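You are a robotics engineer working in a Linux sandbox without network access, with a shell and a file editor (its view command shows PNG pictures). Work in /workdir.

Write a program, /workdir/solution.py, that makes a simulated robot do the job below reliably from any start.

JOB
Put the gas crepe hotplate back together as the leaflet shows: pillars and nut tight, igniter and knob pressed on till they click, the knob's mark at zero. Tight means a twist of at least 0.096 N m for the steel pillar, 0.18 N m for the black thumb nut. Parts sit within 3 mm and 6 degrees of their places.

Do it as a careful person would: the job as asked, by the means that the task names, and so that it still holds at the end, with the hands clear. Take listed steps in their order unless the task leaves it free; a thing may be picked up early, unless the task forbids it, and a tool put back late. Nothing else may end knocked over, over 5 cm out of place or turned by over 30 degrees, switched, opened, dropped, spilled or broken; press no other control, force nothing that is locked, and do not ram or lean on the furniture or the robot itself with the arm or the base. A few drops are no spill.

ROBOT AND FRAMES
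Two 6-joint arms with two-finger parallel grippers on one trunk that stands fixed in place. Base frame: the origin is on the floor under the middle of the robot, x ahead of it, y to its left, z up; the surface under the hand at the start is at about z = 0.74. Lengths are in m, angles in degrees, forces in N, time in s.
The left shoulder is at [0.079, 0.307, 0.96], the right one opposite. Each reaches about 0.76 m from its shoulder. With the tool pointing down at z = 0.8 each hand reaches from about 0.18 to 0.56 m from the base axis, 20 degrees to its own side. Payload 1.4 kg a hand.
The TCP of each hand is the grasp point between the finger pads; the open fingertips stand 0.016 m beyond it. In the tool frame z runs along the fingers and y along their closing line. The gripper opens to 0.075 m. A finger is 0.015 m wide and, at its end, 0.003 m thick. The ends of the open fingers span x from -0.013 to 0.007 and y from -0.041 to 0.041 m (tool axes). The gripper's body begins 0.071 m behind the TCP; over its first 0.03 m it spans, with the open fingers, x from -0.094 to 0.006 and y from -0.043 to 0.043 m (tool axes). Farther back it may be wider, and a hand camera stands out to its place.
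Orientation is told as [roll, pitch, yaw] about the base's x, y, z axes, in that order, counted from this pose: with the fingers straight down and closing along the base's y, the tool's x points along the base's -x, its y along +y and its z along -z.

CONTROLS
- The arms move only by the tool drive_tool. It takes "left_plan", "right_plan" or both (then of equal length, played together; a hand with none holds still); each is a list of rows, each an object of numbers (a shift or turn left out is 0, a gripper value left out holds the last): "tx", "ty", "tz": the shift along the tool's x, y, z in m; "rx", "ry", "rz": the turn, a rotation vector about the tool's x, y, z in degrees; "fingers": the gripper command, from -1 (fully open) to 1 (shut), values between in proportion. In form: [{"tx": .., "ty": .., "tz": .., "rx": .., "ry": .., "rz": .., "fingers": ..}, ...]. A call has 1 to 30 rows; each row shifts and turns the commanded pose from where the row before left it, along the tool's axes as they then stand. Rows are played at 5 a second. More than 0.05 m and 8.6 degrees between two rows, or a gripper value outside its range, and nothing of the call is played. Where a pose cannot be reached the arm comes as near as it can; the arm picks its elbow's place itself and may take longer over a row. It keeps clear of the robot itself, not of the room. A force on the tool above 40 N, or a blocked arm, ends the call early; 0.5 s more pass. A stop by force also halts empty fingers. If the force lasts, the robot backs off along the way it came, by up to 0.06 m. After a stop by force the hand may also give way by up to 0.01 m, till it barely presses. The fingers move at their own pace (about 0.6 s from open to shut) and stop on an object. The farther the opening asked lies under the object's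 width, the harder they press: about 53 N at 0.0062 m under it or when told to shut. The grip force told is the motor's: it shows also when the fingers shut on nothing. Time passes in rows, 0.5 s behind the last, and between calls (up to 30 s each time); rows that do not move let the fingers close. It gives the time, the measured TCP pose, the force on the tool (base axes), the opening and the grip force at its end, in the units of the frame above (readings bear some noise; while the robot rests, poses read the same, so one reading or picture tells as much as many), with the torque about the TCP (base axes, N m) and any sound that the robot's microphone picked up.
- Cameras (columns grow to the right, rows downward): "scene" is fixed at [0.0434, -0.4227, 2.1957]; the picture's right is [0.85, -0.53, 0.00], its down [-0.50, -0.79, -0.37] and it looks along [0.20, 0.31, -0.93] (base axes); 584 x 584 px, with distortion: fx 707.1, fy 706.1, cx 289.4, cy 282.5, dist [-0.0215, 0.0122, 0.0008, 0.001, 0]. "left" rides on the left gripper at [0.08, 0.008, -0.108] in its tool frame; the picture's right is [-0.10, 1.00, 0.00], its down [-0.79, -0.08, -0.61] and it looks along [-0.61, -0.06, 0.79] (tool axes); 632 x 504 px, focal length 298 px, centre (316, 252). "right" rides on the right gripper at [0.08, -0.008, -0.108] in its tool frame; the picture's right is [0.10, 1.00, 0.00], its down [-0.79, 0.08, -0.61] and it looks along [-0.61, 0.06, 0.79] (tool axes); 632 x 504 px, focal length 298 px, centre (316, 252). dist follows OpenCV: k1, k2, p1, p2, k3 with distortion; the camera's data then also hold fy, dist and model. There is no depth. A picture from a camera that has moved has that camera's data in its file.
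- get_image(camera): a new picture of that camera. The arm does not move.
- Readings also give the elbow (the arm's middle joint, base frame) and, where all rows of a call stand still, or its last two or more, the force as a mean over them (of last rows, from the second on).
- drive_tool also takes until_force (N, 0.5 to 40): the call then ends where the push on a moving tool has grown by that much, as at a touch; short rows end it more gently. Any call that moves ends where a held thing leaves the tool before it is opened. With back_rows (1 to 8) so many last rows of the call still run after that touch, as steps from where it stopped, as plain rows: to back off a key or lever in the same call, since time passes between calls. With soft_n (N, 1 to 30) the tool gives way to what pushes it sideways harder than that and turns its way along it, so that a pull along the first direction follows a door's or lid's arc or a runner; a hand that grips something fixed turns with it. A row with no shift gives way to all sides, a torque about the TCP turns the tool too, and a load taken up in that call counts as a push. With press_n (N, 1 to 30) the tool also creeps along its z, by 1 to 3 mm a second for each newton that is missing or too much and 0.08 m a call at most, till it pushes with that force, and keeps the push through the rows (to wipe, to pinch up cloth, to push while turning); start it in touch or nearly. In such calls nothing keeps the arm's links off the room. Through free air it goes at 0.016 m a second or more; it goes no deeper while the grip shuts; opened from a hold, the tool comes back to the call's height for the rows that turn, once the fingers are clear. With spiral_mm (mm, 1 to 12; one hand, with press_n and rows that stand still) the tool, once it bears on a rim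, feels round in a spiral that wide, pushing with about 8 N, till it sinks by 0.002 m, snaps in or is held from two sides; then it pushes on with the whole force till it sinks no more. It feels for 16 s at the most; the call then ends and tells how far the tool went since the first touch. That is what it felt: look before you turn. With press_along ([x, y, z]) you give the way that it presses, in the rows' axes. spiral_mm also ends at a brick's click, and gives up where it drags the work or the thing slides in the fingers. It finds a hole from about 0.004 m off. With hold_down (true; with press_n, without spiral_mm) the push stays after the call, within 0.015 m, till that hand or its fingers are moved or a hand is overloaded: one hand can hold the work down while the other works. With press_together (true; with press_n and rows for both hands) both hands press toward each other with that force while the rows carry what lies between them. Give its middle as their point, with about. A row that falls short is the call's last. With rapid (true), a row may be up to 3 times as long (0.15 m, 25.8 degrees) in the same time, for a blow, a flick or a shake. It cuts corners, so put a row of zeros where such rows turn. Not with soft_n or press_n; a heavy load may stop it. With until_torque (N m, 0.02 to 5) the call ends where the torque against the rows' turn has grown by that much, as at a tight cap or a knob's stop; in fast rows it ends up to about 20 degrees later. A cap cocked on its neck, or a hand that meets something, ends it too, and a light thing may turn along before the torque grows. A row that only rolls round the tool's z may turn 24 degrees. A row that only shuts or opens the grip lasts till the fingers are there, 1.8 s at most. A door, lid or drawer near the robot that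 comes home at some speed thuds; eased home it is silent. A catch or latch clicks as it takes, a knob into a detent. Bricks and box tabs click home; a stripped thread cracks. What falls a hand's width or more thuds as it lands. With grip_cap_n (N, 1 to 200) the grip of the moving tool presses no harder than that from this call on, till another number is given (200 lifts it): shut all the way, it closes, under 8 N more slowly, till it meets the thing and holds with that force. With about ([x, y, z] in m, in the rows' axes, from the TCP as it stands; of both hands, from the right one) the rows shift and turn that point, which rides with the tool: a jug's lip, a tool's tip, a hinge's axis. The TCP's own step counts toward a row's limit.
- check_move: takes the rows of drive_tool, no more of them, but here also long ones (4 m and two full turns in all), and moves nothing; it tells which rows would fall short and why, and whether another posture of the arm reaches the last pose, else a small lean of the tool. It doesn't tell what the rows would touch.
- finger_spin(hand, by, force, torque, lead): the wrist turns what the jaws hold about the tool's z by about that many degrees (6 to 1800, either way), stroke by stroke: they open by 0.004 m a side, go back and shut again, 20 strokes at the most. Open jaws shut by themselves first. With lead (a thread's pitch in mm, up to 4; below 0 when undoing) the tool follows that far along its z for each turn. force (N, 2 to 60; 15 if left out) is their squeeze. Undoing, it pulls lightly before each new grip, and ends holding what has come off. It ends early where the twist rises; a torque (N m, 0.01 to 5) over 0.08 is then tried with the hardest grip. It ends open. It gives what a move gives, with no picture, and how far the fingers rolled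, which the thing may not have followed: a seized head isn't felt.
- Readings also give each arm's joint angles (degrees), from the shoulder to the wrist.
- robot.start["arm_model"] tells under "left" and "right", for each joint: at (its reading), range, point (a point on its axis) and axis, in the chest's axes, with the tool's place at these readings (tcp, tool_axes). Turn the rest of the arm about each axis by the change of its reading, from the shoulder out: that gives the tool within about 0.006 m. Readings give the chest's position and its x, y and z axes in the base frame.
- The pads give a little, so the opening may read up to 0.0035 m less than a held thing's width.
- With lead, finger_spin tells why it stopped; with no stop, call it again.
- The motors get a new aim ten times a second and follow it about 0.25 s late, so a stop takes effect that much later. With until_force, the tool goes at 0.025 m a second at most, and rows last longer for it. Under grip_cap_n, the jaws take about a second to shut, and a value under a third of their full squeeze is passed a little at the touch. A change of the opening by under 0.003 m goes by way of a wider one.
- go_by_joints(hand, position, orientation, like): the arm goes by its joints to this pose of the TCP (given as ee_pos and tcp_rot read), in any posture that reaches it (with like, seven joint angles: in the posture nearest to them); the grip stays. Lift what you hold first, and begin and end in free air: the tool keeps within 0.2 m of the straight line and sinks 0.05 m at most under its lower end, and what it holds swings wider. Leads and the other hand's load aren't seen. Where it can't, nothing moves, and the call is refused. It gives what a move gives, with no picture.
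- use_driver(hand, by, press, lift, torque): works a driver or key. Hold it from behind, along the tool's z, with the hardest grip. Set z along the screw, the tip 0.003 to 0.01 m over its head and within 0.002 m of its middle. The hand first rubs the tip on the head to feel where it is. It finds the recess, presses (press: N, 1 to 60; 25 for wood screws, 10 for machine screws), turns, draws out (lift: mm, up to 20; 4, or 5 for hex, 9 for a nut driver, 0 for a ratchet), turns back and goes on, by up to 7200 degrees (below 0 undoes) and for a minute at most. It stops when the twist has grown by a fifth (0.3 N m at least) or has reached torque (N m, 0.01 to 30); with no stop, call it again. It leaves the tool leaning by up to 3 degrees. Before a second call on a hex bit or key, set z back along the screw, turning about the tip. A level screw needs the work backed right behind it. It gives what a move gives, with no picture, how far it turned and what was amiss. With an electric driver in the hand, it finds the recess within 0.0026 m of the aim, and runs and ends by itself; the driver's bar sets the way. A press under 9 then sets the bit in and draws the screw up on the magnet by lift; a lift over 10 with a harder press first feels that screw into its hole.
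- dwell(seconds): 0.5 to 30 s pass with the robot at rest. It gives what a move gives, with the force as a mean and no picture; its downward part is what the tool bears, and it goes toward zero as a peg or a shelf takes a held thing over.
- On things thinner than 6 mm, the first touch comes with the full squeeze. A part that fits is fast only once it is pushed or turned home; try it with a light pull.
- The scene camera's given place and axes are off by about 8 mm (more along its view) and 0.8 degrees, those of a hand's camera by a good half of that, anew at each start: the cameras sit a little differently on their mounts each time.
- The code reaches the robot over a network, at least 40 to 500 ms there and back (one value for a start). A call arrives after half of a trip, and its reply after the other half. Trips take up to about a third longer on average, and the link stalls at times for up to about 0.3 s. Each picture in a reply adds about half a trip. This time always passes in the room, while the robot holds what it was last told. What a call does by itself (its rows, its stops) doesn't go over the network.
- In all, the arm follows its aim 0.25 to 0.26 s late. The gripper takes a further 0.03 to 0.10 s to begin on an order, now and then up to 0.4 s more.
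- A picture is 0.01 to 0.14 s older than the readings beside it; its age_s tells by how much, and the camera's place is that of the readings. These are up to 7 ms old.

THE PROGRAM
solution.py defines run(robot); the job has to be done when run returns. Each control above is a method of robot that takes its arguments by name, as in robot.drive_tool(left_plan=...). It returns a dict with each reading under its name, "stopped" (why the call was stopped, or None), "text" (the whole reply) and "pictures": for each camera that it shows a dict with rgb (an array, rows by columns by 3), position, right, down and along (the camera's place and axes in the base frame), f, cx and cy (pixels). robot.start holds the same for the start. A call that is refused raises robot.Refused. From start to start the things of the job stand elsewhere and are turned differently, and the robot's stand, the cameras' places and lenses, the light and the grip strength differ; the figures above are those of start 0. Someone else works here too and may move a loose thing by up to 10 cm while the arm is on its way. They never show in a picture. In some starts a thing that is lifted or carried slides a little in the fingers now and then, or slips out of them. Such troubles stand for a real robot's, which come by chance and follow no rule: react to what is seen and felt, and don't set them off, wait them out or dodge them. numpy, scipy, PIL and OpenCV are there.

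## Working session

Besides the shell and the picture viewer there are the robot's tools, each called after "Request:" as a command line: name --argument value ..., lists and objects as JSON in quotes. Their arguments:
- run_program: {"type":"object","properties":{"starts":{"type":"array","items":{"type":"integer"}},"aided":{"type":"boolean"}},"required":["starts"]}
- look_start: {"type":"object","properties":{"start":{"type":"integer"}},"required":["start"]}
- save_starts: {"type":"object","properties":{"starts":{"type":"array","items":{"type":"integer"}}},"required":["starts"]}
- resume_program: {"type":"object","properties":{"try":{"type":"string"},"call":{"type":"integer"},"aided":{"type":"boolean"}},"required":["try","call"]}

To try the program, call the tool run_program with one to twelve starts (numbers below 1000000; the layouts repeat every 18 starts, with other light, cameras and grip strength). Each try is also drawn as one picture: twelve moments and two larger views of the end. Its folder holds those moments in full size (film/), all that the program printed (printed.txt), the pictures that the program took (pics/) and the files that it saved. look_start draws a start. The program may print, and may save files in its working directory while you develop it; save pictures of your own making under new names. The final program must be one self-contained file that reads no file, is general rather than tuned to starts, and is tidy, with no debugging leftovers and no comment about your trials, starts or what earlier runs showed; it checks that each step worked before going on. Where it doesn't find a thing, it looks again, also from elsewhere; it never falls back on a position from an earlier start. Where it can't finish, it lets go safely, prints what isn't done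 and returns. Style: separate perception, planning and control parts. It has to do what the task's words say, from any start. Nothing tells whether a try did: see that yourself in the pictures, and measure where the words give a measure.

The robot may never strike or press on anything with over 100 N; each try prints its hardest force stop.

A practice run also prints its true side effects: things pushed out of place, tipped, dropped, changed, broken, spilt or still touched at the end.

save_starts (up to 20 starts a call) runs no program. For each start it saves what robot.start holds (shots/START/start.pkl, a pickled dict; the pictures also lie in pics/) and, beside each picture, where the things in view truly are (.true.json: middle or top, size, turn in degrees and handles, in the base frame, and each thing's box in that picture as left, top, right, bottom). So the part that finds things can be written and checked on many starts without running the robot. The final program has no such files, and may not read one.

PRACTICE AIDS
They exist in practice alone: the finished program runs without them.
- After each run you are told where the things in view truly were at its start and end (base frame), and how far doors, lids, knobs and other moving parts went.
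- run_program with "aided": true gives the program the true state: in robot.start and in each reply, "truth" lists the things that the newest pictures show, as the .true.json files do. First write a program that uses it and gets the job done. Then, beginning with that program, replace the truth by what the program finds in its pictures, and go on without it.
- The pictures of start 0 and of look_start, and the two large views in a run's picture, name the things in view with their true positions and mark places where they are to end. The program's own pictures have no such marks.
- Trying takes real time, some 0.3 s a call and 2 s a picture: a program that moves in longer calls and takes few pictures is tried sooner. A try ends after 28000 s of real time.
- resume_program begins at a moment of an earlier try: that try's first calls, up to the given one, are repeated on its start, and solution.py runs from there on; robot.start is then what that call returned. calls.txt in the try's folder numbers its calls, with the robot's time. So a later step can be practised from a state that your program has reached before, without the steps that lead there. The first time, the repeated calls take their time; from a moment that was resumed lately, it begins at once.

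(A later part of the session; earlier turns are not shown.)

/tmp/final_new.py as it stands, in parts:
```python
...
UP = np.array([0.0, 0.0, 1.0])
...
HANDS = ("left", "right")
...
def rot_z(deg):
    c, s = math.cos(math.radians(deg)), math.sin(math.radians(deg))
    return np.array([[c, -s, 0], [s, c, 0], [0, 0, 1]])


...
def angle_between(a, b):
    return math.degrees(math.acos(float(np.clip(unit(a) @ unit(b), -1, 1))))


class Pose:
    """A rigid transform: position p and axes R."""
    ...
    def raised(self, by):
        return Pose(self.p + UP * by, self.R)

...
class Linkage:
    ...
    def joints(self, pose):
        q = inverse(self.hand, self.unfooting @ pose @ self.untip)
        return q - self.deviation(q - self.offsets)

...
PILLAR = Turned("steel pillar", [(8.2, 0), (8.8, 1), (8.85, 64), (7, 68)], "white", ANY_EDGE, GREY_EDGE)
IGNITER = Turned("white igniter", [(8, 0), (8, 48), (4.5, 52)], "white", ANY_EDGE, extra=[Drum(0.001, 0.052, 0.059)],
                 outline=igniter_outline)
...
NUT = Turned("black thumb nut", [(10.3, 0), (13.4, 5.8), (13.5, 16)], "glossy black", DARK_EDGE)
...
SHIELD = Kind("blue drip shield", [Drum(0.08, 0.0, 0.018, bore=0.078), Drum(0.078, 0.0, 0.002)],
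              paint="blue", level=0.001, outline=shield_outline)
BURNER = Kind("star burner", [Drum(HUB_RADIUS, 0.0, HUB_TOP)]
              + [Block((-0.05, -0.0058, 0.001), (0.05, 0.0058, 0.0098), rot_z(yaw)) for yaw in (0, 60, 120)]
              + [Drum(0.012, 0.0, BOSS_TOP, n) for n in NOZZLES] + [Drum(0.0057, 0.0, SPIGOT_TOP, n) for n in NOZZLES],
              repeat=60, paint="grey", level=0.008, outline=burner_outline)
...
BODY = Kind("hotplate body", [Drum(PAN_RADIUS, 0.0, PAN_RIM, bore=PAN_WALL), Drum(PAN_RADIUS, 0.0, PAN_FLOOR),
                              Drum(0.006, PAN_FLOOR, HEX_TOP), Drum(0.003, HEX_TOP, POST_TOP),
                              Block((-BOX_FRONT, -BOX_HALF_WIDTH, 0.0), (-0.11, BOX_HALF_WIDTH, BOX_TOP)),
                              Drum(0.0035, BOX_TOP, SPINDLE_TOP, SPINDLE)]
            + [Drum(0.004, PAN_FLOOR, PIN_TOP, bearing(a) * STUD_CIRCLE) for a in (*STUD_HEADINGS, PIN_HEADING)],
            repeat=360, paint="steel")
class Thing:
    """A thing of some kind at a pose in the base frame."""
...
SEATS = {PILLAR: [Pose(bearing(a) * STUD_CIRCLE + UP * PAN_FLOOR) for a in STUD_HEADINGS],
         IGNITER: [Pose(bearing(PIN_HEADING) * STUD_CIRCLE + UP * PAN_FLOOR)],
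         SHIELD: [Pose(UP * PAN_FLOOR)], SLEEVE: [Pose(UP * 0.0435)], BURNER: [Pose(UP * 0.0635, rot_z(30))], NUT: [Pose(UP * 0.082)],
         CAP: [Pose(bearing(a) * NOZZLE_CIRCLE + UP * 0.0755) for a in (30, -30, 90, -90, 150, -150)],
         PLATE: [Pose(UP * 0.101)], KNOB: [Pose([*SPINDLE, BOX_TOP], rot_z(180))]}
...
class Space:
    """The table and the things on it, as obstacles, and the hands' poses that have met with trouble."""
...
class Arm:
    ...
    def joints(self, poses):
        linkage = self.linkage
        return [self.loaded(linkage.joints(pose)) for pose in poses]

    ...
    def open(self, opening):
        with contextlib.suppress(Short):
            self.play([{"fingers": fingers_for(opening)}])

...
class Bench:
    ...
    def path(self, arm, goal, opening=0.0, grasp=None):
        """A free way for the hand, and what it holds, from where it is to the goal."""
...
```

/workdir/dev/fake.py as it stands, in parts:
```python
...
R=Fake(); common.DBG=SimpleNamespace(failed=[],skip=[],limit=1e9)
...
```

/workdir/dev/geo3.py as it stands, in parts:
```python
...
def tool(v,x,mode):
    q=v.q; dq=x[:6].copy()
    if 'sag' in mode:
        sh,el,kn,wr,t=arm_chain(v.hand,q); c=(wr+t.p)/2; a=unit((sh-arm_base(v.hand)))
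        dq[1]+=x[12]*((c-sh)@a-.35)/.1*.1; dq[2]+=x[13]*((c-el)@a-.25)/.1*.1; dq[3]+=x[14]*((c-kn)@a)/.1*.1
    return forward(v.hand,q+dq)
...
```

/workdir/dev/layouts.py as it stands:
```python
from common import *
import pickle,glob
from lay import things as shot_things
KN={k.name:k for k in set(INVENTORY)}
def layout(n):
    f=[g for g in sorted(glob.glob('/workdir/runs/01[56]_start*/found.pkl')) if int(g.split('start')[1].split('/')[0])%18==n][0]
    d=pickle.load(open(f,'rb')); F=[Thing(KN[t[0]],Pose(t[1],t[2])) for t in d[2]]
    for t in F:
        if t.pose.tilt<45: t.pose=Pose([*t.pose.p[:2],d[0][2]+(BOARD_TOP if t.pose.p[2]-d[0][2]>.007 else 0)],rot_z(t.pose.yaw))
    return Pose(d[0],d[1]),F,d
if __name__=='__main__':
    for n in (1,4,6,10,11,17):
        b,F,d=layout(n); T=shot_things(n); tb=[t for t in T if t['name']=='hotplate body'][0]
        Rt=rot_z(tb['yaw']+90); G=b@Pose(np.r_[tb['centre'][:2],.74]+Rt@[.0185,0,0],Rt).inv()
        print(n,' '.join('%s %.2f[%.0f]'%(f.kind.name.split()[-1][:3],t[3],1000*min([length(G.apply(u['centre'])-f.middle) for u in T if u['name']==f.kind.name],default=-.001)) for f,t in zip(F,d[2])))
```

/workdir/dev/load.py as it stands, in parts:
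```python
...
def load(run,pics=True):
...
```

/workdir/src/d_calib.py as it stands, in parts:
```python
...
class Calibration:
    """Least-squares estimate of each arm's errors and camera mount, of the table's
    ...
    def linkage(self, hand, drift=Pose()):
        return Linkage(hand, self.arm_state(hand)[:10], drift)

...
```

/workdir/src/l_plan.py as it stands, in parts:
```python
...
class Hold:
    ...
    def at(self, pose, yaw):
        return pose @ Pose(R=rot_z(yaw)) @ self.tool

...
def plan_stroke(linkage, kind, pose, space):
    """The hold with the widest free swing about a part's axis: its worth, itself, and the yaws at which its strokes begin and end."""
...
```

```bash
cd /workdir; python3 - <<'E'
import glob,re
rows=[]
for f in sorted(glob.glob('runs/02[0-6]_start*/trace.txt'))+sorted(glob.glob('runs/01[5-9]_start*/trace.txt')):
    L=open(f).read().split('\n')
    for i,l in enumerate(L):
        if ' strokes ' in l:
            blk=[]
            for m in L[i+1:]:
                if ' strokes ' in m or ' == ' in m or ' check ' in m: break
                blk.append(m)
                if '!!' in m: break
            s=[m for m in blk if ' sight ' in m]; d=[m for m in blk if ' down ' in m and 'q [' in m]; st=[m for m in blk if ' stroke ' in m]; e=[m for m in blk if '!!' in m]
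            if not d: continue
            q=[float(x) for x in re.findall(r'q \[(.*?)\]',d[-1])[0].split()]
            if q[2]<46 or e:
                ops=[re.findall(r'\] ([\d.]+) ',m) for m in st]
                ops=[float(o[0]) for o in ops if o]
                rows.append((q[2],f.split('/')[1],l.split('strokes')[1],s[-1].split('sight')[1] if s else '',q,len(st),(min(ops),max(ops)) if ops else '',e[0][-50:] if e else ''))
for r in sorted(rows): print(*r[1:])
E
cat > /tmp/a2.py <<'E'
import sys; sys.path.insert(0,'/workdir/dev')
from load import load
import numpy as np
for s in (247,229,1003,1021):
    E=[e for e in load(f'032_start{s}') if e[1]=='drive_tool']
    for n,name,kw,r,t in E[-3:]+[e for e in E if s==229 and e[0] in (138,139)]:
        print(s,n,r['right_ee_pos'],r['right_tcp_rot'],r['right_width'],r['right_gripper_force'],r['right_wrist_force'],r['right_joint angles'])
E
cat dev/load.py; python3 /tmp/a2.py; sed -n 1,131p src/d_calib.py
```

```text
021_start139  right 475.0 310.0 19.999999999999993   True [-4.1 -3.  -2.4  0.2  0.1 -0. ]  [31.3, 66.8, 31.3, 75.2, 66.6, -83.1] 8 (16.7, 17.3) 
026_start218  left 355.0 335.0 65.0   True [-2.1 -1.2 -0.3 -0.1 -0.1 -0. ]  [25.6, 78.6, 31.8, 9.0, 110.1, 11.7] 53 (14.3, 17.2) 256 538s !! a steel pillar is not where it was 
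023_start197  right 50.0 35.0 37.0   True [-3.8 -0.8 -1.2 -0.1 -0.   0. ]  [16.6, 69.4, 32.8, 42.6, 67.4, -34.6] 44 (15.4, 17.5) 288 615s !! a steel pillar is not where it was 
023_start182  right 425.0 350.0 50.0   True [-1.6 -0.3  0.1  0.  -0.3 -0. ]  [22.6, 71.5, 33.3, 33.5, 55.6, -29.5] 25 (25.2, 26.0) 
023_start197  right 50.0 35.0 37.0   True [-2.9  0.1  0.3 -0.1 -0.1  0. ]  [16.9, 69.2, 33.3, 42.0, 67.3, -34.7] 3 (16.5, 17.1) 311 658s !! a steel pillar is not where it was 
023_start182  right 425.0 350.0 50.0   True [-1.1 -0.2  0.4  0.  -0.2 -0. ]  [22.7, 70.9, 34.1, 33.2, 55.8, -29.5] 7 (25.6, 26.8) 
023_start183  left 365.0 305.0 44.0   True [-0.6  0.8 -0.6  0.1 -0.1  0. ]  [30.5, 70.7, 34.2, 37.7, 114.1, 26.0] 20 (16.4, 17.3) 
024_start211  right 470.0 315.0 19.999999999999993   True [-4.9 -3.3 -1.8  0.   0.4  0. ]  [31.3, 65.2, 34.6, 71.6, 67.0, -77.8] 9 (16.6, 17.1) 
023_start193  right 415.0 345.0 37.0   True [-5.9 -0.9 -0.4  0.4  0.3  0.7]  [14.9, 68.3, 34.8, 41.9, 64.5, -33.1] 17 (13.8, 17.0) 
024_start210  left 415.0 280.0 19.999999999999993   True [-1.7  0.5 -0.9 -0.1 -0.  -0. ]  [16.4, 65.9, 34.8, 75.6, 109.2, 67.7] 9 (16.9, 17.2) 
023_start192  left 415.0 280.0 19.999999999999993   True [-1.7 -0.3 -1.2 -0.1  0.1  0. ]  [16.2, 65.8, 35.1, 75.8, 109.0, 67.8] 9 (16.7, 17.2) 
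024_start211  right 425.0 335.0 44.0   True [-5.2  0.5 -1.8  0.3  0.7  0.2]  [12.2, 68.5, 35.4, 40.7, 53.0, -43.5] 0  6s !! the fingers do not get round a steel pillar 
026_start223  left 405.0 270.0 29.999999999999993   True [-0.2 -1.4 -0.7 -0.1  0.   0. ]  [30.1, 66.3, 35.4, 71.7, 118.1, 70.8] 9 (16.9, 17.7) 
023_start197  right 70.0 30.0 50.0   True [-4.3 -1.3 -1.2  0.2  0.4  0.1]  [11.9, 70.9, 35.5, 40.1, 46.5, -53.9] 0  9s !! the fingers do not get round a steel pillar 
026_start219  left 365.0 305.0 44.0   True [-0.8 -1.8 -0.8 -0.2  0.   0. ]  [30.5, 70.1, 35.6, 36.8, 114.4, 26.0] 19 (16.7, 17.2) 
021_start129  left 375.0 295.0 50.0   True [-0.9 -1.4 -0.6 -0.1 -0.1  0. ]  [32.9, 71.2, 35.8, 35.2, 124.8, 34.2] 0  122 270s !! a steel pillar is not where it was 
024_start200  left 355.0 335.0 65.0   True [-1.9 -0.7 -2.7  0.2  0.1  0.1]  [25.4, 76.8, 35.8, 6.5, 109.7, 11.6] 34 (14.7, 16.9)  tool; the commanded pose is now the measured one 
024_start201  left 365.0 305.0 44.0   True [-0.8 -1.  -1.  -0.1 -0.   0. ]  [30.5, 69.9, 35.8, 36.9, 114.4, 26.0] 20 (16.7, 17.2) 
021_start135  right 492.5 292.5 9.999999999999975   True [-0.4 -0.5 -0.  -0.1  0.1 -0.1]  [33.8, 63.9, 35.9, 80.8, 80.1, -94.9] 12 (25.8, 27.2) 
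021_start128  right 440.0 350.0 54.0   True [ 1.  -1.4 -0.6 -0.  -0.1 -0. ]  [17.3, 70.1, 36.0, 33.8, 46.9, -37.4] 26 (25.5, 27.3) 
021_start139  right 415.0 340.0 37.0   True [-5.3 -1.6 -2.   0.1  0.4  0. ]  [14.9, 67.2, 36.2, 41.4, 63.8, -33.5] 2 (16.8, 16.9) 
023_start197  right 465.0 320.0 19.999999999999993   True [-1.2 -1.7 -0.6 -0.1  0.2 -0. ]  [32.5, 64.7, 36.3, 70.2, 68.5, -79.6] 9 (16.7, 17.3) 
024_start208  left 410.0 255.0 19.999999999999993   True [-1.3 -0.3 -0.7 -0.   0.1 -0. ]  [32.3, 64.1, 36.3, 78.6, 111.5, 80.6] 16 (25.5, 27.0) 
022_start169  left 405.0 270.0 29.999999999999993   True [-0.8 -1.4 -0.7 -0.  -0.   0. ]  [30.2, 65.8, 36.4, 71.3, 118.2, 71.2] 9 (16.6, 17.4) 
023_start188  left 355.0 320.0 50.0   True [-1.4 -1.7 -1.2 -0.2 -0.1  0.1]  [26.8, 71.6, 36.5, 22.2, 103.1, 14.1] 32 (16.6, 17.3) 
024_start200  left 360.0 305.0 44.0   True [-1.   0.6 -1.4  0.2 -0.1  0.1]  [20.0, 68.5, 36.5, 38.1, 66.3, -23.3] 0  
024_start200  left 360.0 305.0 44.0   True [-1.6 -1.4 -0.3  0.   0.1 -0. ]  [28.6, 68.5, 36.5, 38.0, 110.0, 24.8] 42 (25.4, 27.1) 
026_start216  left 405.0 265.0 19.999999999999993   True [-0.2 -1.9 -0.2 -0.2 -0.1  0. ]  [29.7, 64.8, 36.5, 73.0, 110.2, 73.0] 9 (16.8, 17.2) 
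024_start202  left 395.0 250.0 29.999999999999993   True [-3.6 -0.2 -1.1 -0.1  0.1 -0. ]  [43.0, 63.8, 36.6, 68.0, 118.6, 76.6] 6 (26.5, 27.0) 
021_start133  left 405.0 270.0 29.999999999999993   True [-0.  -0.5 -0.5 -0.1  0.   0. ]  [30.0, 65.9, 36.7, 71.1, 118.1, 70.9] 9 (16.7, 17.5) 
022_start171  right 435.0 340.0 37.0   True [-0.3 -1.7 -0.2 -0.1 -0.1  0. ]  [21.7, 67.2, 36.9, 50.4, 60.9, -42.7] 13 (16.8, 17.3) 
024_start206  left 355.0 315.0 50.0   True [-1.5  0.1 -1.3 -0.  -0.1  0. ]  [26.7, 71.6, 36.9, 22.0, 103.3, 14.2] 29 (16.6, 17.6) 
026_start215  right 465.0 320.0 19.999999999999993   True [-1.6 -1.7  0.  -0.2 -0.  -0.1]  [32.3, 64.3, 37.0, 69.5, 68.6, -79.4] 9 (16.6, 17.4) 
026_start215  right 455.0 310.0 29.999999999999993   True [-2.8 -1.3 -0.9 -0.3 -0.   0. ]  [18.9, 63.6, 37.1, 68.9, 58.7, -81.8] 16 (25.4, 27.0) 
024_start209  left 400.0 275.0 29.999999999999993   True [-1.4  0.7 -0.9 -0.1  0.1 -0. ]  [31.4, 65.4, 37.3, 64.8, 119.0, 67.4] 10 (16.7, 17.4) 
026_start218  left 390.0 290.0 29.999999999999993   True [-0.5 -1.6 -0.1 -0.1  0.  -0.1]  [23.6, 65.6, 37.3, 61.9, 113.2, 53.3] 12 (16.5, 17.4) 
023_start193  right 470.0 315.0 19.999999999999993   True [-2.9 -4.5 -1.2 -0.2  0.4 -0.1]  [31.2, 63.9, 37.4, 69.7, 66.7, -78.1] 9 (16.7, 17.1) 
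026_start220  right 470.0 315.0 19.999999999999993   True [ 0.5 -0.8  0.  -0.2  0.  -0.1]  [30.7, 62.7, 37.4, 75.5, 71.1, -77.3] 16 (25.6, 27.1) 
021_start129  right 60.0 0.0 50.0   True [ 0.4 -2.9  0.  -0.   0.2  0.1]  [24.5, 70.9, 37.6, 26.6, 64.7, -28.3] 0  144 313s !! a steel pillar is not where it was 
021_start134  left 355.0 315.0 50.0   True [-0.8  0.9 -1.3  0.1 -0.1  0. ]  [26.9, 71.3, 37.6, 21.7, 103.2, 14.6] 29 (16.5, 17.4) 
021_start134  left 420.0 255.0 19.999999999999993   True [-1.2  0.2 -0.5 -0.   0.2 -0. ]  [23.8, 64.3, 37.7, 74.4, 106.1, 83.7] 8 (16.9, 17.3) 
024_start202  right 470.0 315.0 19.999999999999993   True [-0.3 -0.3 -0.5 -0.1  0.1 -0. ]  [30.5, 62.9, 37.8, 75.7, 70.9, -77.6] 9 (25.6, 26.9)  tool; the commanded pose is now the measured one 
023_start184  right 470.0 315.0 19.999999999999993   True [ 0.2 -0.1 -0.8 -0.1  0.1  0.1]  [30.5, 62.6, 37.9, 75.5, 70.9, -77.5] 11 (25.3, 27.0) 27 1115s !! a black thumb nut is not where it was 
023_start196  left 425.0 260.0 19.999999999999993   True [-0.7 -1.3 -0.3  0.   0.1 -0.1]  [16.2, 62.8, 37.9, 76.6, 110.0, 82.4] 4 (25.9, 26.9) 
023_start197  right 80.0 25.0 19.999999999999993   True [-1.5 -0.7 -0.4 -0.1  0.1 -0. ]  [22.5, 62.8, 37.9, 65.6, 70.7, -64.1] 9 (25.3, 26.9) 
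024_start200  left 360.0 305.0 44.0   True [-0.4 -1.7 -0.6  0.1  0.  -0. ]  [28.6, 67.8, 37.9, 37.3, 109.7, 24.9] 2 (25.9, 26.7) 
026_start218  left 350.0 335.0 65.0   True [-1.6 -0.9 -0.5 -0.1 -0.1 -0. ]  [24.2, 75.7, 37.9, 4.4, 103.9, 8.3] 9 (16.2, 17.0) 
023_start182  left 355.0 335.0 65.0   True [ 0.6 -2.1 -0.6 -0.2 -0.1 -0. ]  [25.6, 75.7, 38.0, 5.5, 109.7, 11.4] 57 (14.8, 17.0) 
023_start186  left 430.0 270.0 19.999999999999993   True [ 0.2 -1.1 -0.4 -0.1  0.1  0. ]  [16.9, 64.0, 38.0, 75.7, 111.5, 78.7] 8 (16.7, 17.2) 
022_start176  left 390.0 285.0 29.999999999999993   True [-3.  -0.6 -1.  -0.1  0.   0. ]  [28.8, 64.9, 38.1, 56.2, 116.8, 53.7] 12 (16.7, 17.4) 
023_start184  right 470.0 315.0 19.999999999999993   True [ 0.3 -0.7 -0.6 -0.1  0.1 -0. ]  [30.7, 62.8, 38.1, 75.4, 71.1, -77.5] 1 (26.4, 26.4) 
024_start207  right 435.0 340.0 37.0   True [-0.9 -0.5  1.1  0.3  0.1  0.1]  [21.5, 66.5, 38.1, 49.7, 61.3, -43.1] 13 (16.7, 17.4) 
021_start140  left 400.0 280.0 37.0   True [-1.8  0.6 -0.8  0.   0.1 -0. ]  [31.4, 65.7, 38.2, 57.7, 126.4, 65.2] 10 (16.7, 17.3) 
022_start178  left 425.0 260.0 19.999999999999993   True [-1.4 -0.2 -0.4  0.   0.1  0. ]  [16.1, 62.8, 38.2, 76.5, 110.0, 82.5] 4 (25.8, 26.7) 
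024_start206  left 420.0 255.0 19.999999999999993   True [-1.  -2.3 -0.4 -0.1  0.1 -0.1]  [23.6, 63.8, 38.2, 74.5, 106.1, 83.6] 8 (16.5, 17.5) 
023_start196  left 425.0 260.0 19.999999999999993   True [-0.7 -1.1 -0.1  0.   0.1 -0.1]  [16.2, 62.5, 38.4, 76.2, 109.8, 82.3] 11 (25.6, 27.0) 
022_start171  right 475.0 310.0 19.999999999999993   True [-0.4 -0.7 -0.1 -0.1  0.1 -0.1]  [30.4, 62.4, 38.5, 76.2, 69.8, -80.5] 4 (25.6, 26.8) 
021_start128  right 445.0 330.0 29.999999999999993   True [-0.2 -2.3 -0.5 -0.   0.2  0.1]  [16.7, 64.7, 38.6, 60.0, 62.2, -56.2] 11 (16.8, 17.3) 
023_start182  right 440.0 325.0 37.0   True [-1.7  1.1 -1.4 -0.1 -0.2  0.3]  [17.0, 65.6, 38.6, 56.4, 55.1, -56.5] 11 (16.5, 17.3) 
023_start188  left 375.0 290.0 37.0   True [-0.8 -2.3 -0.5 -0.3  0.1 -0. ]  [32.1, 64.6, 38.6, 48.0, 112.6, 40.2] 5 (25.7, 27.2) 
023_start188  left 420.0 260.0 19.999999999999993   True [-1.1 -3.   0.1 -0.1  0.2 -0.1]  [23.7, 64.1, 38.6, 73.8, 106.3, 83.4] 8 (16.7, 17.3) 
024_start200  left 390.0 285.0 29.999999999999993   True [-0.9 -2.4 -0.2 -0.  -0.1 -0.1]  [23.7, 65.3, 38.6, 61.3, 113.3, 53.7] 12 (16.7, 17.3) 
024_start207  right 475.0 310.0 19.999999999999993   True [-0.  -0.8 -0.2 -0.1  0.   0. ]  [30.4, 62.1, 38.6, 76.1, 70.0, -80.4] 15 (25.5, 27.1) 
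021_start135  right 435.0 340.0 37.0   True [-0.4 -1.2  0.1  0.2  0.2  0.1]  [21.7, 66.1, 38.7, 49.4, 61.7, -43.1] 13 (16.7, 17.4) 
023_start188  left 375.0 290.0 37.0   True [-0.7 -2.1 -0.1 -0.3  0.  -0. ]  [32.0, 64.9, 38.7, 48.1, 112.4, 40.7] 22 (25.5, 27.0) 
023_start184  right 470.0 315.0 19.999999999999993   True [ 0.3 -0.5 -0.6 -0.1  0.1  0. ]  [30.5, 62.7, 38.8, 75.0, 71.1, -77.3] 4 (25.3, 26.9) 
024_start206  left 420.0 255.0 19.999999999999993   True [-0.9 -1.1 -0.3 -0.2  0.1 -0.1]  [23.7, 64.0, 38.8, 74.1, 106.3, 83.5] 0  211 505s !! a steel pillar is not where it was 
024_start202  right 430.0 345.0 37.0   True [ 0.3 -1.   0.1 -0.1 -0.1  0. ]  [22.3, 66.2, 38.9, 48.1, 64.2, -39.8] 14 (16.7, 17.3) 
026_start212  left 390.0 285.0 29.999999999999993   True [-2.1  0.1 -0.9 -0.1  0.  -0. ]  [28.8, 64.9, 38.9, 55.8, 117.0, 53.4] 12 (16.8, 17.1) 
026_start214  left 425.0 260.0 19.999999999999993   True [-0.5  0.3  0.   0.1  0.1  0. ]  [16.2, 62.6, 39.1, 75.9, 109.7, 81.6] 15 (25.5, 27.1) 
026_start218  left 370.0 295.0 50.0   True [-0.2  1.1 -0.7  0.1 -0.   0. ]  [17.3, 68.0, 39.1, 34.8, 55.5, -31.3] 0  
023_start183  left 380.0 280.0 29.999999999999993   True [-0.6 -1.2 -0.1 -0.  -0.  -0. ]  [33.6, 63.3, 39.2, 59.6, 114.2, 48.4] 4 (25.8, 26.8) 
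026_start222  left 430.0 265.0 19.999999999999993   True [ 0.4 -2.1 -0.2 -0.2  0.   0.1]  [16.5, 63.4, 39.2, 74.8, 111.2, 79.2] 8 (16.8, 17.5) 
021_start144  left 405.0 265.0 19.999999999999993   True [ 0.2 -2.   0.2 -0.2  0.   0. ]  [29.7, 63.5, 39.3, 71.4, 110.1, 73.2] 9 (16.9, 17.2) 
022_start178  left 425.0 260.0 19.999999999999993   True [-1.2 -0.1 -0.7  0.   0.   0.1]  [16.1, 62.0, 39.3, 75.8, 110.0, 82.5] 11 (25.4, 27.2) 
024_start200  left 350.0 330.0 65.0   True [-1.5 -1.2 -2.2  0.2  0.   0.1]  [24.1, 75.1, 39.4, 4.0, 103.8, 8.5] 27 (16.3, 17.1) 
022_start171  right 475.0 310.0 19.999999999999993   True [ 0.1 -1.  -0.  -0.1  0.  -0.1]  [30.4, 61.8, 39.5, 75.5, 69.7, -80.3] 11 (25.5, 26.9) 
024_start204  left 430.0 265.0 19.999999999999993   True [ 0.5 -1.1  0.  -0.3  0.1  0. ]  [16.7, 63.3, 39.5, 74.5, 111.3, 78.9] 8 (16.8, 17.6) 
021_start141  left 385.0 270.0 44.0   True [-1.1 -0.2 -0.5 -0.1  0.1 -0. ]  [37.0, 65.3, 39.8, 56.3, 128.9, 57.1] 20 (25.6, 27.0) 
023_start183  left 380.0 280.0 29.999999999999993   True [-0.6 -1.7 -0.1  0.  -0.  -0. ]  [33.6, 63.0, 39.8, 59.1, 114.2, 48.3] 19 (25.6, 27.2) 
024_start201  left 380.0 280.0 29.999999999999993   True [-0.2 -0.5 -0.1 -0.2 -0.1 -0. ]  [33.9, 63.1, 39.9, 59.3, 114.4, 48.6] 3 (25.4, 25.6) 
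026_start214  left 385.0 305.0 37.0   True [-0.3  1.4 -1.1  0.1  0.1 -0. ]  [16.6, 65.6, 39.9, 45.1, 114.4, 36.4] 15 (16.8, 17.4) 
023_start195  left 360.0 305.0 50.0   True [-2.  -0.3 -0.9 -0.1  0.1  0. ]  [29.4, 69.6, 40.2, 28.1, 114.3, 22.2] 21 (16.8, 17.6) 
023_start195  right 482.5 282.5 9.999999999999975   True [-1.4  1.   0.4  0.   0.1 -0.1]  [29.1, 62.7, 40.2, 76.6, 80.0, -98.7] 7 (16.7, 17.4) 
023_start197  right 80.0 25.0 19.999999999999993   True [-1.2 -1.5  0.6 -0.2  0.3 -0.1]  [22.6, 61.2, 40.4, 63.8, 70.4, -63.6] 33 (25.7, 27.2) 
026_start213  right 482.5 282.5 9.999999999999975   True [-0.7 -0.2  0.2  0.1  0.1 -0.2]  [29.1, 62.6, 40.5, 76.5, 80.1, -98.5] 7 (17.0, 17.2) 
023_start184  right 430.0 345.0 37.0   True [ 0.2 -0.8 -0.7 -0.2 -0.1 -0. ]  [22.2, 65.4, 40.6, 47.0, 64.3, -40.0] 14 (16.7, 17.4) 
024_start201  left 380.0 280.0 29.999999999999993   True [-0.5 -0.7 -0.7 -0.1 -0.  -0. ]  [33.8, 62.4, 40.6, 58.8, 114.5, 48.5] 20 (25.3, 27.0) 35 1301s !! a black thumb nut is not where it was 
021_start132  left 430.0 265.0 19.999999999999993   True [ 0.1 -0.5 -0.4 -0.3  0.1  0. ]  [16.7, 62.8, 40.7, 74.1, 111.5, 79.3] 8 (16.8, 17.4) 
026_start219  left 380.0 280.0 29.999999999999993   True [-0.5 -1.9 -0.1 -0.3  0.  -0. ]  [33.7, 62.5, 40.7, 58.7, 114.3, 48.3] 23 (25.6, 27.2) 
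026_start220  right 430.0 345.0 37.0   True [-0.1 -1.9 -0.9 -0.2 -0.  -0. ]  [22.4, 65.4, 40.8, 46.6, 64.2, -39.3] 14 (16.8, 17.5) 
022_start178  left 385.0 305.0 37.0   True [-0.5  0.1 -0.9  0.   0.1  0. ]  [16.6, 65.1, 40.9, 44.6, 114.5, 37.0] 15 (16.6, 17.3) 
026_start213  left 360.0 305.0 50.0   True [-2.2  0.4 -1.4  0.1  0.1  0. ]  [29.5, 69.5, 40.9, 27.7, 114.4, 21.8] 21 (16.7, 17.3) 
026_start218  left 370.0 295.0 50.0   True [-0.   0.2 -0.3 -0.  -0.   0. ]  [31.1, 67.0, 40.9, 33.9, 120.5, 32.9] 2 (25.6, 25.6) 
023_start195  right 435.0 345.0 37.0   True [-1.7 -0.7 -0.4  0.   0.  -0.1]  [28.0, 63.5, 41.0, 48.0, 62.0, -45.6] 6 (25.8, 26.9) 
026_start213  left 375.0 280.0 37.0   True [-1.8  0.2 -0.7 -0.   0.1  0. ]  [34.1, 63.4, 41.0, 54.3, 118.5, 45.5] 24 (25.2, 26.9) 
026_start218  left 370.0 295.0 50.0   True [-0.3 -0.6 -0.9 -0.   0.1 -0. ]  [30.9, 67.2, 41.1, 33.7, 120.4, 32.9] 11 (25.5, 26.2) 
023_start196  left 385.0 305.0 37.0   True [-0.7 -0.5 -0.2 -0.   0.   0. ]  [16.7, 65.3, 41.2, 44.1, 114.3, 36.4] 15 (16.7, 17.3) 
021_start141  right 482.5 282.5 9.999999999999975   True [-0.3  0.2  0.3 -0.1  0.1 -0.2]  [29.0, 62.2, 41.3, 75.9, 80.1, -98.7] 7 (16.7, 17.2) 
026_start213  left 375.0 280.0 37.0   True [-1.5  2.2 -1.   0.1  0.  -0.1]  [22.9, 63.4, 41.3, 54.0, 60.5, -47.8] 0  
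026_start218  left 370.0 295.0 50.0   True [-0.9 -1.3 -0.2 -0.1  0.  -0. ]  [30.9, 66.8, 41.3, 33.5, 120.3, 32.5] 20 (25.4, 26.7) 86 1798s !! a black thumb nut is not where it was 
023_start188  right 455.0 315.0 29.999999999999993   True [-1.2  0.8 -1.4 -0.   0.1 -0.1]  [20.1, 63.2, 41.5, 66.9, 60.9, -71.1] 9 (16.8, 17.5) 
023_start195  left 375.0 280.0 37.0   True [-2.2 -0.2 -1.  -0.   0.1  0. ]  [34.2, 63.4, 41.6, 53.6, 118.4, 45.6] 14 (25.4, 27.0)  tool; the commanded pose is now the measured one 
023_start195  right 435.0 345.0 37.0   True [-1.4 -0.2  0.1  0.  -0.  -0.1]  [28.0, 62.9, 41.8, 47.6, 62.0, -45.5] 4 (25.5, 26.8) 
021_start141  left 360.0 305.0 50.0   True [-1.5 -0.2 -0.9 -0.   0.1  0. ]  [29.5, 68.8, 41.9, 26.9, 114.2, 22.1] 21 (16.7, 17.6) 
026_start215  right 420.0 335.0 44.0   True [-3.5 -0.9 -0.1  0.  -0.2  0. ]  [14.1, 66.2, 42.0, 35.5, 56.9, -43.9] 14 (16.6, 17.3) 
024_start208  left 375.0 295.0 37.0   True [-0.7 -0.  -1.  -0.   0.   0. ]  [30.8, 64.9, 42.2, 46.6, 116.6, 38.8] 15 (16.5, 17.4) 
024_start200  right 435.0 330.0 37.0   True [-0.5 -2.2 -0.9  0.1  0.  -0. ]  [17.8, 64.0, 42.5, 51.2, 57.2, -50.8] 12 (16.8, 17.4) 
026_start213  left 375.0 280.0 37.0   True [-2.1  0.4 -0.7 -0.   0.1  0. ]  [34.2, 62.5, 42.6, 53.0, 118.7, 45.4] 2 (25.5, 26.3) 
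021_start139  right 430.0 325.0 50.0   True [-3.5 -0.6 -0.9  0.3  0.4  0.1]  [10.3, 66.5, 42.7, 34.8, 45.6, -47.0] 12 (16.7, 17.4) 136 416s !! a steel pillar is not where it was 
026_start218  right 435.0 330.0 37.0   True [-0.5 -1.9 -1.1  0.1  0.1 -0.1]  [17.6, 63.6, 42.7, 50.9, 57.1, -51.1] 12 (16.7, 17.4) 
024_start205  left 400.0 270.0 29.999999999999993   True [-0.7 -2.2 -0.5 -0.2 -0.1  0. ]  [29.9, 62.0, 43.8, 64.7, 117.2, 65.0] 10 (16.8, 17.4) 
023_start195  left 435.0 235.0 9.999999999999975   True [-3.  -0.7 -0.3 -0.   0.3  0.2]  [22.3, 60.9, 44.3, 80.2, 99.9, 99.7] 7 (16.9, 17.2) 
021_start134  right 455.0 315.0 29.999999999999993   True [ 0.4 -1.1 -0.6  0.   0.2 -0. ]  [20.2, 61.6, 44.4, 64.7, 60.9, -70.8] 0  318 795s !! a steel pillar is not where it was 
021_start129  right 487.5 287.5 9.999999999999975   True [-1.1  0.7  0.8  0.   0.1 -0. ]  [30.8, 60.4, 45.2, 75.8, 81.4, -100.6] 7 (16.6, 17.3) 
023_start183  right 485.0 285.0 9.999999999999975   True [-0.4 -1.1 -0.1 -0.1  0.1 -0.2]  [31.0, 59.8, 45.4, 75.1, 81.4, -98.2] 7 (16.7, 17.4) 
026_start213  left 435.0 235.0 9.999999999999975   True [-1.8 -0.8  0.2 -0.   0.3 -0.1]  [22.2, 60.3, 45.6, 79.6, 99.6, 99.8] 7 (16.9, 17.2) 
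021_start141  left 435.0 235.0 9.999999999999975   True [-2.2  0.5 -0.2  0.   0.4 -0.1]  [22.3, 60.0, 45.7, 79.1, 99.7, 100.2] 7 (16.7, 17.3) 
021_start134  right 460.0 310.0 54.99999999999999   True [ 0.9 -1.5 -1.2  0.1  0.2  0.1]  [12.4, 64.8, 47.1, 63.9, 35.0, -84.1] 0  361 869s !! a steel pillar is not where it was 
021_start134  right 410.0 330.0 19.999999999999993   True [-0.2  0.3  0.2  0.   0.1  0.1]  [24.8, 56.0, 54.2, 51.2, 81.8, -21.8] 0  381 902s !! a steel pillar is not where it was 
021_start129  left 350.0 295.0 50.0   True [-0.7 -0.1 -0.7 -0.1 -0.1  0. ]  [28.7, 58.4, 63.2, 10.3, 104.7, 11.1] 0  165 352s !! a steel pillar is not where it was 
021_start129  right 395.0 355.0 54.99999999999999   True [-0.7 -1.1 -0.7 -0.1  0.1 -0. ]  [28.7, 59.6, 65.0, -0.3, 86.1, -6.8] 0  188 398s !! a steel pillar is not where it was 
021_start134  right 430.0 315.0 29.999999999999993   True [-0.   0.1 -0.2  0.1  0.1  0.1]  [21.6, 50.6, 66.1, 42.1, 68.0, -42.8] 0  340 834s !! a steel pillar is not where it was 
import pickle,cv2,glob,numpy as np
def load(run,pics=True):
    p=sorted(glob.glob(f'/workdir/runs/{run}/log.pkl') or glob.glob(f'/workdir/runs/{run}*/log.pkl'))[0]; out=[]
    with open(p,'rb') as f:
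        while True:
            try: n,name,kw,r,t=pickle.load(f)
            except Exception: break
            if pics:
                for c in r['pictures'].values(): c['rgb']=cv2.imdecode(c['rgb'],1)
            out.append((n,name,kw,r,t))
    return out
247 131 [0.6227, -0.0507, 0.8934] [-0.9, -42.9, 59.6] 0.0301 0.3 [-0.7, -1.2, -0.5] [19.2, 63.3, 0.0, 34.4, 46.5, 64.6, -31.7]
247 133 [0.6308, -0.0476, 0.8475] [-0.6, -42.6, 58.8] 0.0301 0.0 [9.8, 2.7, -0.8] [19.3, 67.5, 0.0, 36.4, 40.4, 65.0, -31.1]
247 134 [0.6289, -0.0476, 0.8466] [0.0, -42.5, 58.5] 0.0173 42.0 [-3.3, -0.5, 0.0] [19.3, 67.2, 0.0, 37.1, 40.3, 64.7, -31.1]
229 154 [0.6213, -0.0447, 0.8439] [1.0, -42.2, 49.5] 0.0299 0.0 [10.0, 3.5, 0.2] [20.7, 61.4, 0.0, 49.4, 31.1, 70.1, -22.4]
229 155 [0.6237, -0.0457, 0.8509] [0.5, -42.9, 49.7] 0.0299 0.0 [-1.4, 0.3, -0.4] [20.5, 60.7, 0.0, 49.6, 30.9, 70.1, -22.4]
229 156 [0.6225, -0.0448, 0.8534] [0.7, -43.1, 49.7] 0.0169 42.2 [-3.0, -0.6, -0.1] [20.5, 60.2, 0.0, 50.1, 30.7, 69.9, -22.2]
229 138 [0.6305, -0.0509, 0.8483] [-2.8, -48.7, 76.2] 0.0301 0.2 [4.8, 0.6, 0.0] [16.3, 71.9, 0.0, 29.2, 46.5, 51.4, -47.0]
229 139 [0.6334, -0.0562, 0.8494] [-3.6, -48.2, 76.3] 0.0001 0.1 [-6.6, -2.7, 0.2] [15.9, 71.9, 0.0, 28.9, 46.8, 52.0, -47.3]
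1003 200 [0.6243, -0.0461, 0.8456] [-0.2, -41.9, 59.9] 0.0301 0.0 [-2.1, -0.4, -0.5] [19.6, 66.7, 0.0, 38.1, 40.7, 64.6, -32.3]
1003 201 [0.6262, -0.0451, 0.8532] [-0.7, -42.6, 60.1] 0.0301 0.1 [11.3, 2.5, 0.3] [19.6, 66.2, 0.0, 37.8, 40.7, 64.5, -32.0]
1003 202 [0.6252, -0.0457, 0.8526] [-0.3, -42.5, 59.9] 0.0172 43.2 [-3.3, -1.3, -0.1] [19.5, 66.2, 0.0, 37.8, 40.9, 64.3, -32.0]
1021 122 [0.6169, -0.0581, 0.8894] [-1.3, -42.6, 64.9] 0.03 0.0 [-2.9, -0.7, -1.6] [18.2, 63.1, 0.0, 35.3, 48.5, 61.5, -37.5]
1021 124 [0.6302, -0.0522, 0.8506] [-1.1, -42.7, 64.7] 0.03 0.1 [-6.9, -2.5, -1.5] [18.3, 70.7, 0.0, 29.2, 46.9, 61.4, -37.3]
1021 125 [0.6327, -0.0532, 0.8493] [-1.6, -42.8, 64.8] 0.0155 39.6 [7.2, 1.0, 1.5] [18.2, 70.9, 0.0, 29.0, 46.4, 61.7, -37.3]
# ======================================================================================
# Perception: calibration of arms and cameras, and the pose of the hotplate's body
# ======================================================================================

NOMINAL_TABLE = 0.74
ARM_SPREAD = [0.7, 0.4, 0.5, 2.4, 2.4, 2.5, 7.0, 3.0, 0.2, 0.2]
MOUNT_SPREAD = [4.0, 3.0, 5.0, 0.4, 0.4, 0.3]
PICTURE_SPREAD = np.array([0.55, 0.6, 0.4, 0.11, 0.11, 0.12])


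class Calibration:
    """Least-squares estimate of each arm's errors and camera mount, of the table's
    height, and of the body's place. The body gets new unknowns whenever it may have moved.
    Lengths in the state are in mm, angles in degrees."""

    SLOT = {"left": 0, "right": 16}
    TABLE = 32

    def __init__(self):
        self.reset()

    def reset(self):
        self.x = np.zeros(33)
        self.terms = []
        self.covariance = None
        self.body_slot = None
        self.bare = True
        spread = np.r_[ARM_SPREAD, MOUNT_SPREAD, ARM_SPREAD, MOUNT_SPREAD, 2.0]
        self.add(np.arange(33), lambda x: x / spread)

    def add(self, slots, residual):
        self.terms.append(SimpleNamespace(slots=np.asarray(slots), residual=residual, J=None, r=None))
        self.solve()

    def solve(self, afresh=False):
        """One Gauss-Newton step; terms keep their linearisation unless afresh."""
        H, b = np.zeros((len(self.x),) * 2), np.zeros(len(self.x))
        for term in self.terms:
            x = self.x[term.slots]
            if term.J is None or afresh:
                r = term.residual(x)
                term.J = np.stack([(term.residual(x + d) - r) / 0.01 for d in np.eye(len(x)) * 0.01], 1)
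                term.r = r - term.J @ x
            H[np.ix_(term.slots, term.slots)] += term.J.T @ term.J
            b[term.slots] += term.J.T @ term.r
        self.covariance = np.linalg.inv(H)
        self.x = -self.covariance @ b

    def arm_state(self, hand):
        return self.x[self.SLOT[hand]:self.SLOT[hand] + 16]

    def linkage(self, hand, drift=Pose()):
        return Linkage(hand, self.arm_state(hand)[:10], drift)

    def mount(self, hand):
        return MOUNT[hand].nudged(self.arm_state(hand)[10:])

    @property
    def table(self):
        return NOMINAL_TABLE + self.x[self.TABLE] / 1000

    @staticmethod
    def body_pose(table, place):
        return Pose([place[0] / 1000, place[1] / 1000, NOMINAL_TABLE + table / 1000], rot_z(place[2]))

    @property
    def body(self):
        return self.body_pose(self.x[self.TABLE], self.x[self.body_slot:self.body_slot + 3])

    def put_body(self, pose, shift, turn):
        """The body now stands near this pose, within shift mm and turn degrees."""
        mean = np.array([pose.p[0] * 1000, pose.p[1] * 1000, pose.yaw])
        self.body_slot = len(self.x)
        self.x = np.r_[self.x, mean]
        self.add(self.body_slot + np.arange(3), lambda x: (x - mean) / [shift, shift, turn])

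    def loosen_body(self, shift, turn):
        """The body may have been nudged by about shift mm and turn degrees."""
        old, self.body_slot = self.body_slot, len(self.x)
        self.x = np.r_[self.x, self.x[old:old + 3]]
        self.add(np.r_[old:old + 3, self.body_slot:self.body_slot + 3],
                 lambda x: (x[3:] - x[:3]) / [shift, shift, turn])

    def place_view(self, view):
        """Gives the view its calibrated camera pose and masks the robot's own parts."""
        view.mount = self.mount(view.hand)
        view.camera = self.linkage(view.hand).pose(view.q) @ view.mount
        view.clear[:] = 1
        cover_gripper(view, view.mount)
        cover_deck(view)
        return view

    def learn_mount(self, views):
        """Measures where the camera sits from the fingers' outline in views of one empty hand."""
        hand = views[0].hand
        for view in views:
            view.clear[:] = 1
        sights = [(view, lambda eye, w=view.opening: finger_outline(w), lambda x: MOUNT[hand].nudged(x).inv())
                  for view in views]
        guesses = [[x, y, z, 0, 0, 0] for x, y, z in itertools.product((-4, 4), (-3, 3), (-6, 6))]
        fits = [fit_edges(sights[:2], guess, 0, MOUNT_SPREAD, (16, 10, 6, 4, 2)) for guess in guesses]
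        x, information, agree, count = fit_edges(sights, max(fits, key=lambda f: f[2])[0], 0, MOUNT_SPREAD, (4, 3, 2))
        if agree > 0.6 * count:
            weights = self.weights(information, np.array([0.6, 0.4, 0.6, 0.3, 0.3, 0.2]))
            self.add(self.SLOT[hand] + np.arange(10, 16), lambda mount: weights @ (mount - x))
        for view in views:
            self.place_view(view)
        return agree > 0.6 * count

    @staticmethod
    def weights(information, noise):
        covariance = np.linalg.inv(information + np.eye(6) * 1e-4) + np.diag(noise ** 2)
        return np.linalg.cholesky(np.linalg.inv(covariance)).T

    def view_slots(self, hand):
        return np.r_[self.SLOT[hand]:self.SLOT[hand] + 16, self.TABLE, self.body_slot:self.body_slot + 3]

    def camera_on_body(self, hand, q, x):
        """The camera in the body's frame, drawn back to the stated TCP so that turns pivot there."""
        camera = Linkage(hand, x[:10]).pose(q) @ MOUNT[hand].nudged(x[10:16])
        return self.body_pose(x[16], x[17:]).inv() @ camera @ MOUNT[hand].inv()

    def expectation(self, view):
        """Where the view's camera should be on the body, and the covariance of that."""
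        slots = self.view_slots(view.hand)
        x = self.x[slots]
        expected = self.camera_on_body(view.hand, view.q, x)
        J = np.stack([self.camera_on_body(view.hand, view.q, x + d).minus(expected) / 0.01
                      for d in np.eye(len(x)) * 0.01], 1)
        return expected, J @ self.covariance[np.ix_(slots, slots)] @ J.T + np.diag(PICTURE_SPREAD ** 2)
```

```bash
cd /workdir/dev; cat > z61.py <<'E'
from fake import *
cal=Calibration()
for c,yaw in (((.634,.028),3),((.59,.018),0),((.552,-.088),1),((.531,-.059),8),((.545,.025),0),((.495,-.025),0),((.405,.134),0)):
  body=Pose([*c,.74],rot_z(yaw))
  for kind,seat,others in ((PILLAR,SEATS[PILLAR][0],[]),(NUT,SEATS[NUT][0],[Thing(k,body@s) for k in (PILLAR,IGNITER,SHIELD,BURNER) for s in SEATS[k]])):
    pose=body@seat.raised(.0012); sh=[]; out=[]
    for k in range(6):
        space=Space(.74,[Thing(BODY,body)]+others,sh)
        plans={h:plan_stroke(cal.linkage(h),kind,pose,space) for h in HANDS}
        h=max(HANDS,key=lambda h:plans[h][0] if plans[h] else -math.inf)
        if not plans[h]: out.append('NONE'); break
        _,hold,a,b=plans[h]; L=cal.linkage(h)
        out.append('%s%.0f %.0f-%.0f e%.0f/%.0f'%(h[0],angle_between(hold.tool.R[:,2],-UP),a,b,L.joints(hold.at(pose,a))[2],L.joints(hold.at(pose,b))[2]))
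        sh.append((h,hold.at(pose,a)))
    print(c,kind.name[-3:],' | '.join(out),flush=True)
E
time python3 z61.py
```

```text
(0.634, 0.028) lar l65 360-335 e39/54 | r70 25-10 e43/38 | r70 25-10 e43/38 | NONE
(0.634, 0.028) nut l44 365-300 e40/43 | r50 420-355 e36/38 | l44 340-300 e58/43 | r50 395-355 e57/38 | l54 320-285 e77/45 | r50 370-355 e54/38
(0.59, 0.018) lar l50 350-320 e39/38 | l55 360-310 e45/43 | r55 35-10 e45/39 | l55 335-310 e57/43 | r65 375-355 e63/44 | r65 375-350 e63/34
(0.59, 0.018) nut l37 370-290 e42/37 | r44 435-350 e39/44 | l37 345-290 e59/37 | r37 50-5 e45/39 | l37 320-290 e59/37 | r44 385-350 e67/44
(0.552, -0.088) lar r44 420-340 e41/44 | r44 395-340 e64/44 | r44 370-340 e66/44 | r50 345-330 e63/40 | l55 340-325 e40/45 | r50 345-330 e63/40
(0.552, -0.088) nut r30 450-315 e42/42 | r20 430-330 e41/38 | r30 410-315 e71/42 | r30 385-315 e76/42 | l44 360-280 e39/36 | r54 455-310 e49/49
(0.531, -0.059) lar r44 420-335 e41/45 | r37 395-345 e48/37 | l50 355-290 e36/43 | r44 370-335 e69/45 | l50 330-290 e58/43 | r50 345-325 e68/39
(0.531, -0.059) nut r30 450-305 e43/38 | r20 430-315 e45/37 | r30 410-305 e73/38 | r20 390-315 e56/37 | l37 360-270 e39/41 | r30 370-305 e78/38
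(0.545, 0.025) lar l44 365-305 e42/43 | r50 60-0 e40/42 | l44 340-305 e57/43 | r50 35-0 e58/42 | l50 315-295 e65/45 | r55 370-350 e62/39
(0.545, 0.025) nut l30 385-275 e40/39 | l30 360-275 e59/39 | r37 445-345 e38/41 | r37 420-345 e62/41 | l30 335-275 e66/39 | l54 400-260 e42/39
(0.495, -0.025) lar r37 430-345 e43/43 | l44 370-285 e43/39 | r37 405-345 e62/43 | l37 345-300 e48/39 | r37 380-345 e65/43 | l44 320-285 e67/39
(0.495, -0.025) nut r20 475-310 e36/36 | r20 450-310 e52/36 | r20 425-310 e61/36 | l30 385-260 e43/41 | r44 475-310 e37/38 | l30 360-260 e63/41
(0.405, 0.134) lar l0 438-238 e67/68 | l0 415-220 e58/73 | l0 390-220 e49/73 | l30 440-240 e50/52 | l0 365-220 e40/73 | l30 415-240 e73/52
(0.405, 0.134) nut l0 435-235 e99/99 | l10 412-212 e91/110 | l20 425-225 e96/92 | l10 400-220 e98/97 | l10 390-210 e81/111 | l0 370-215 e86/103
real	0m14.243s
user	0m14.261s
sys	0m0.060s
```

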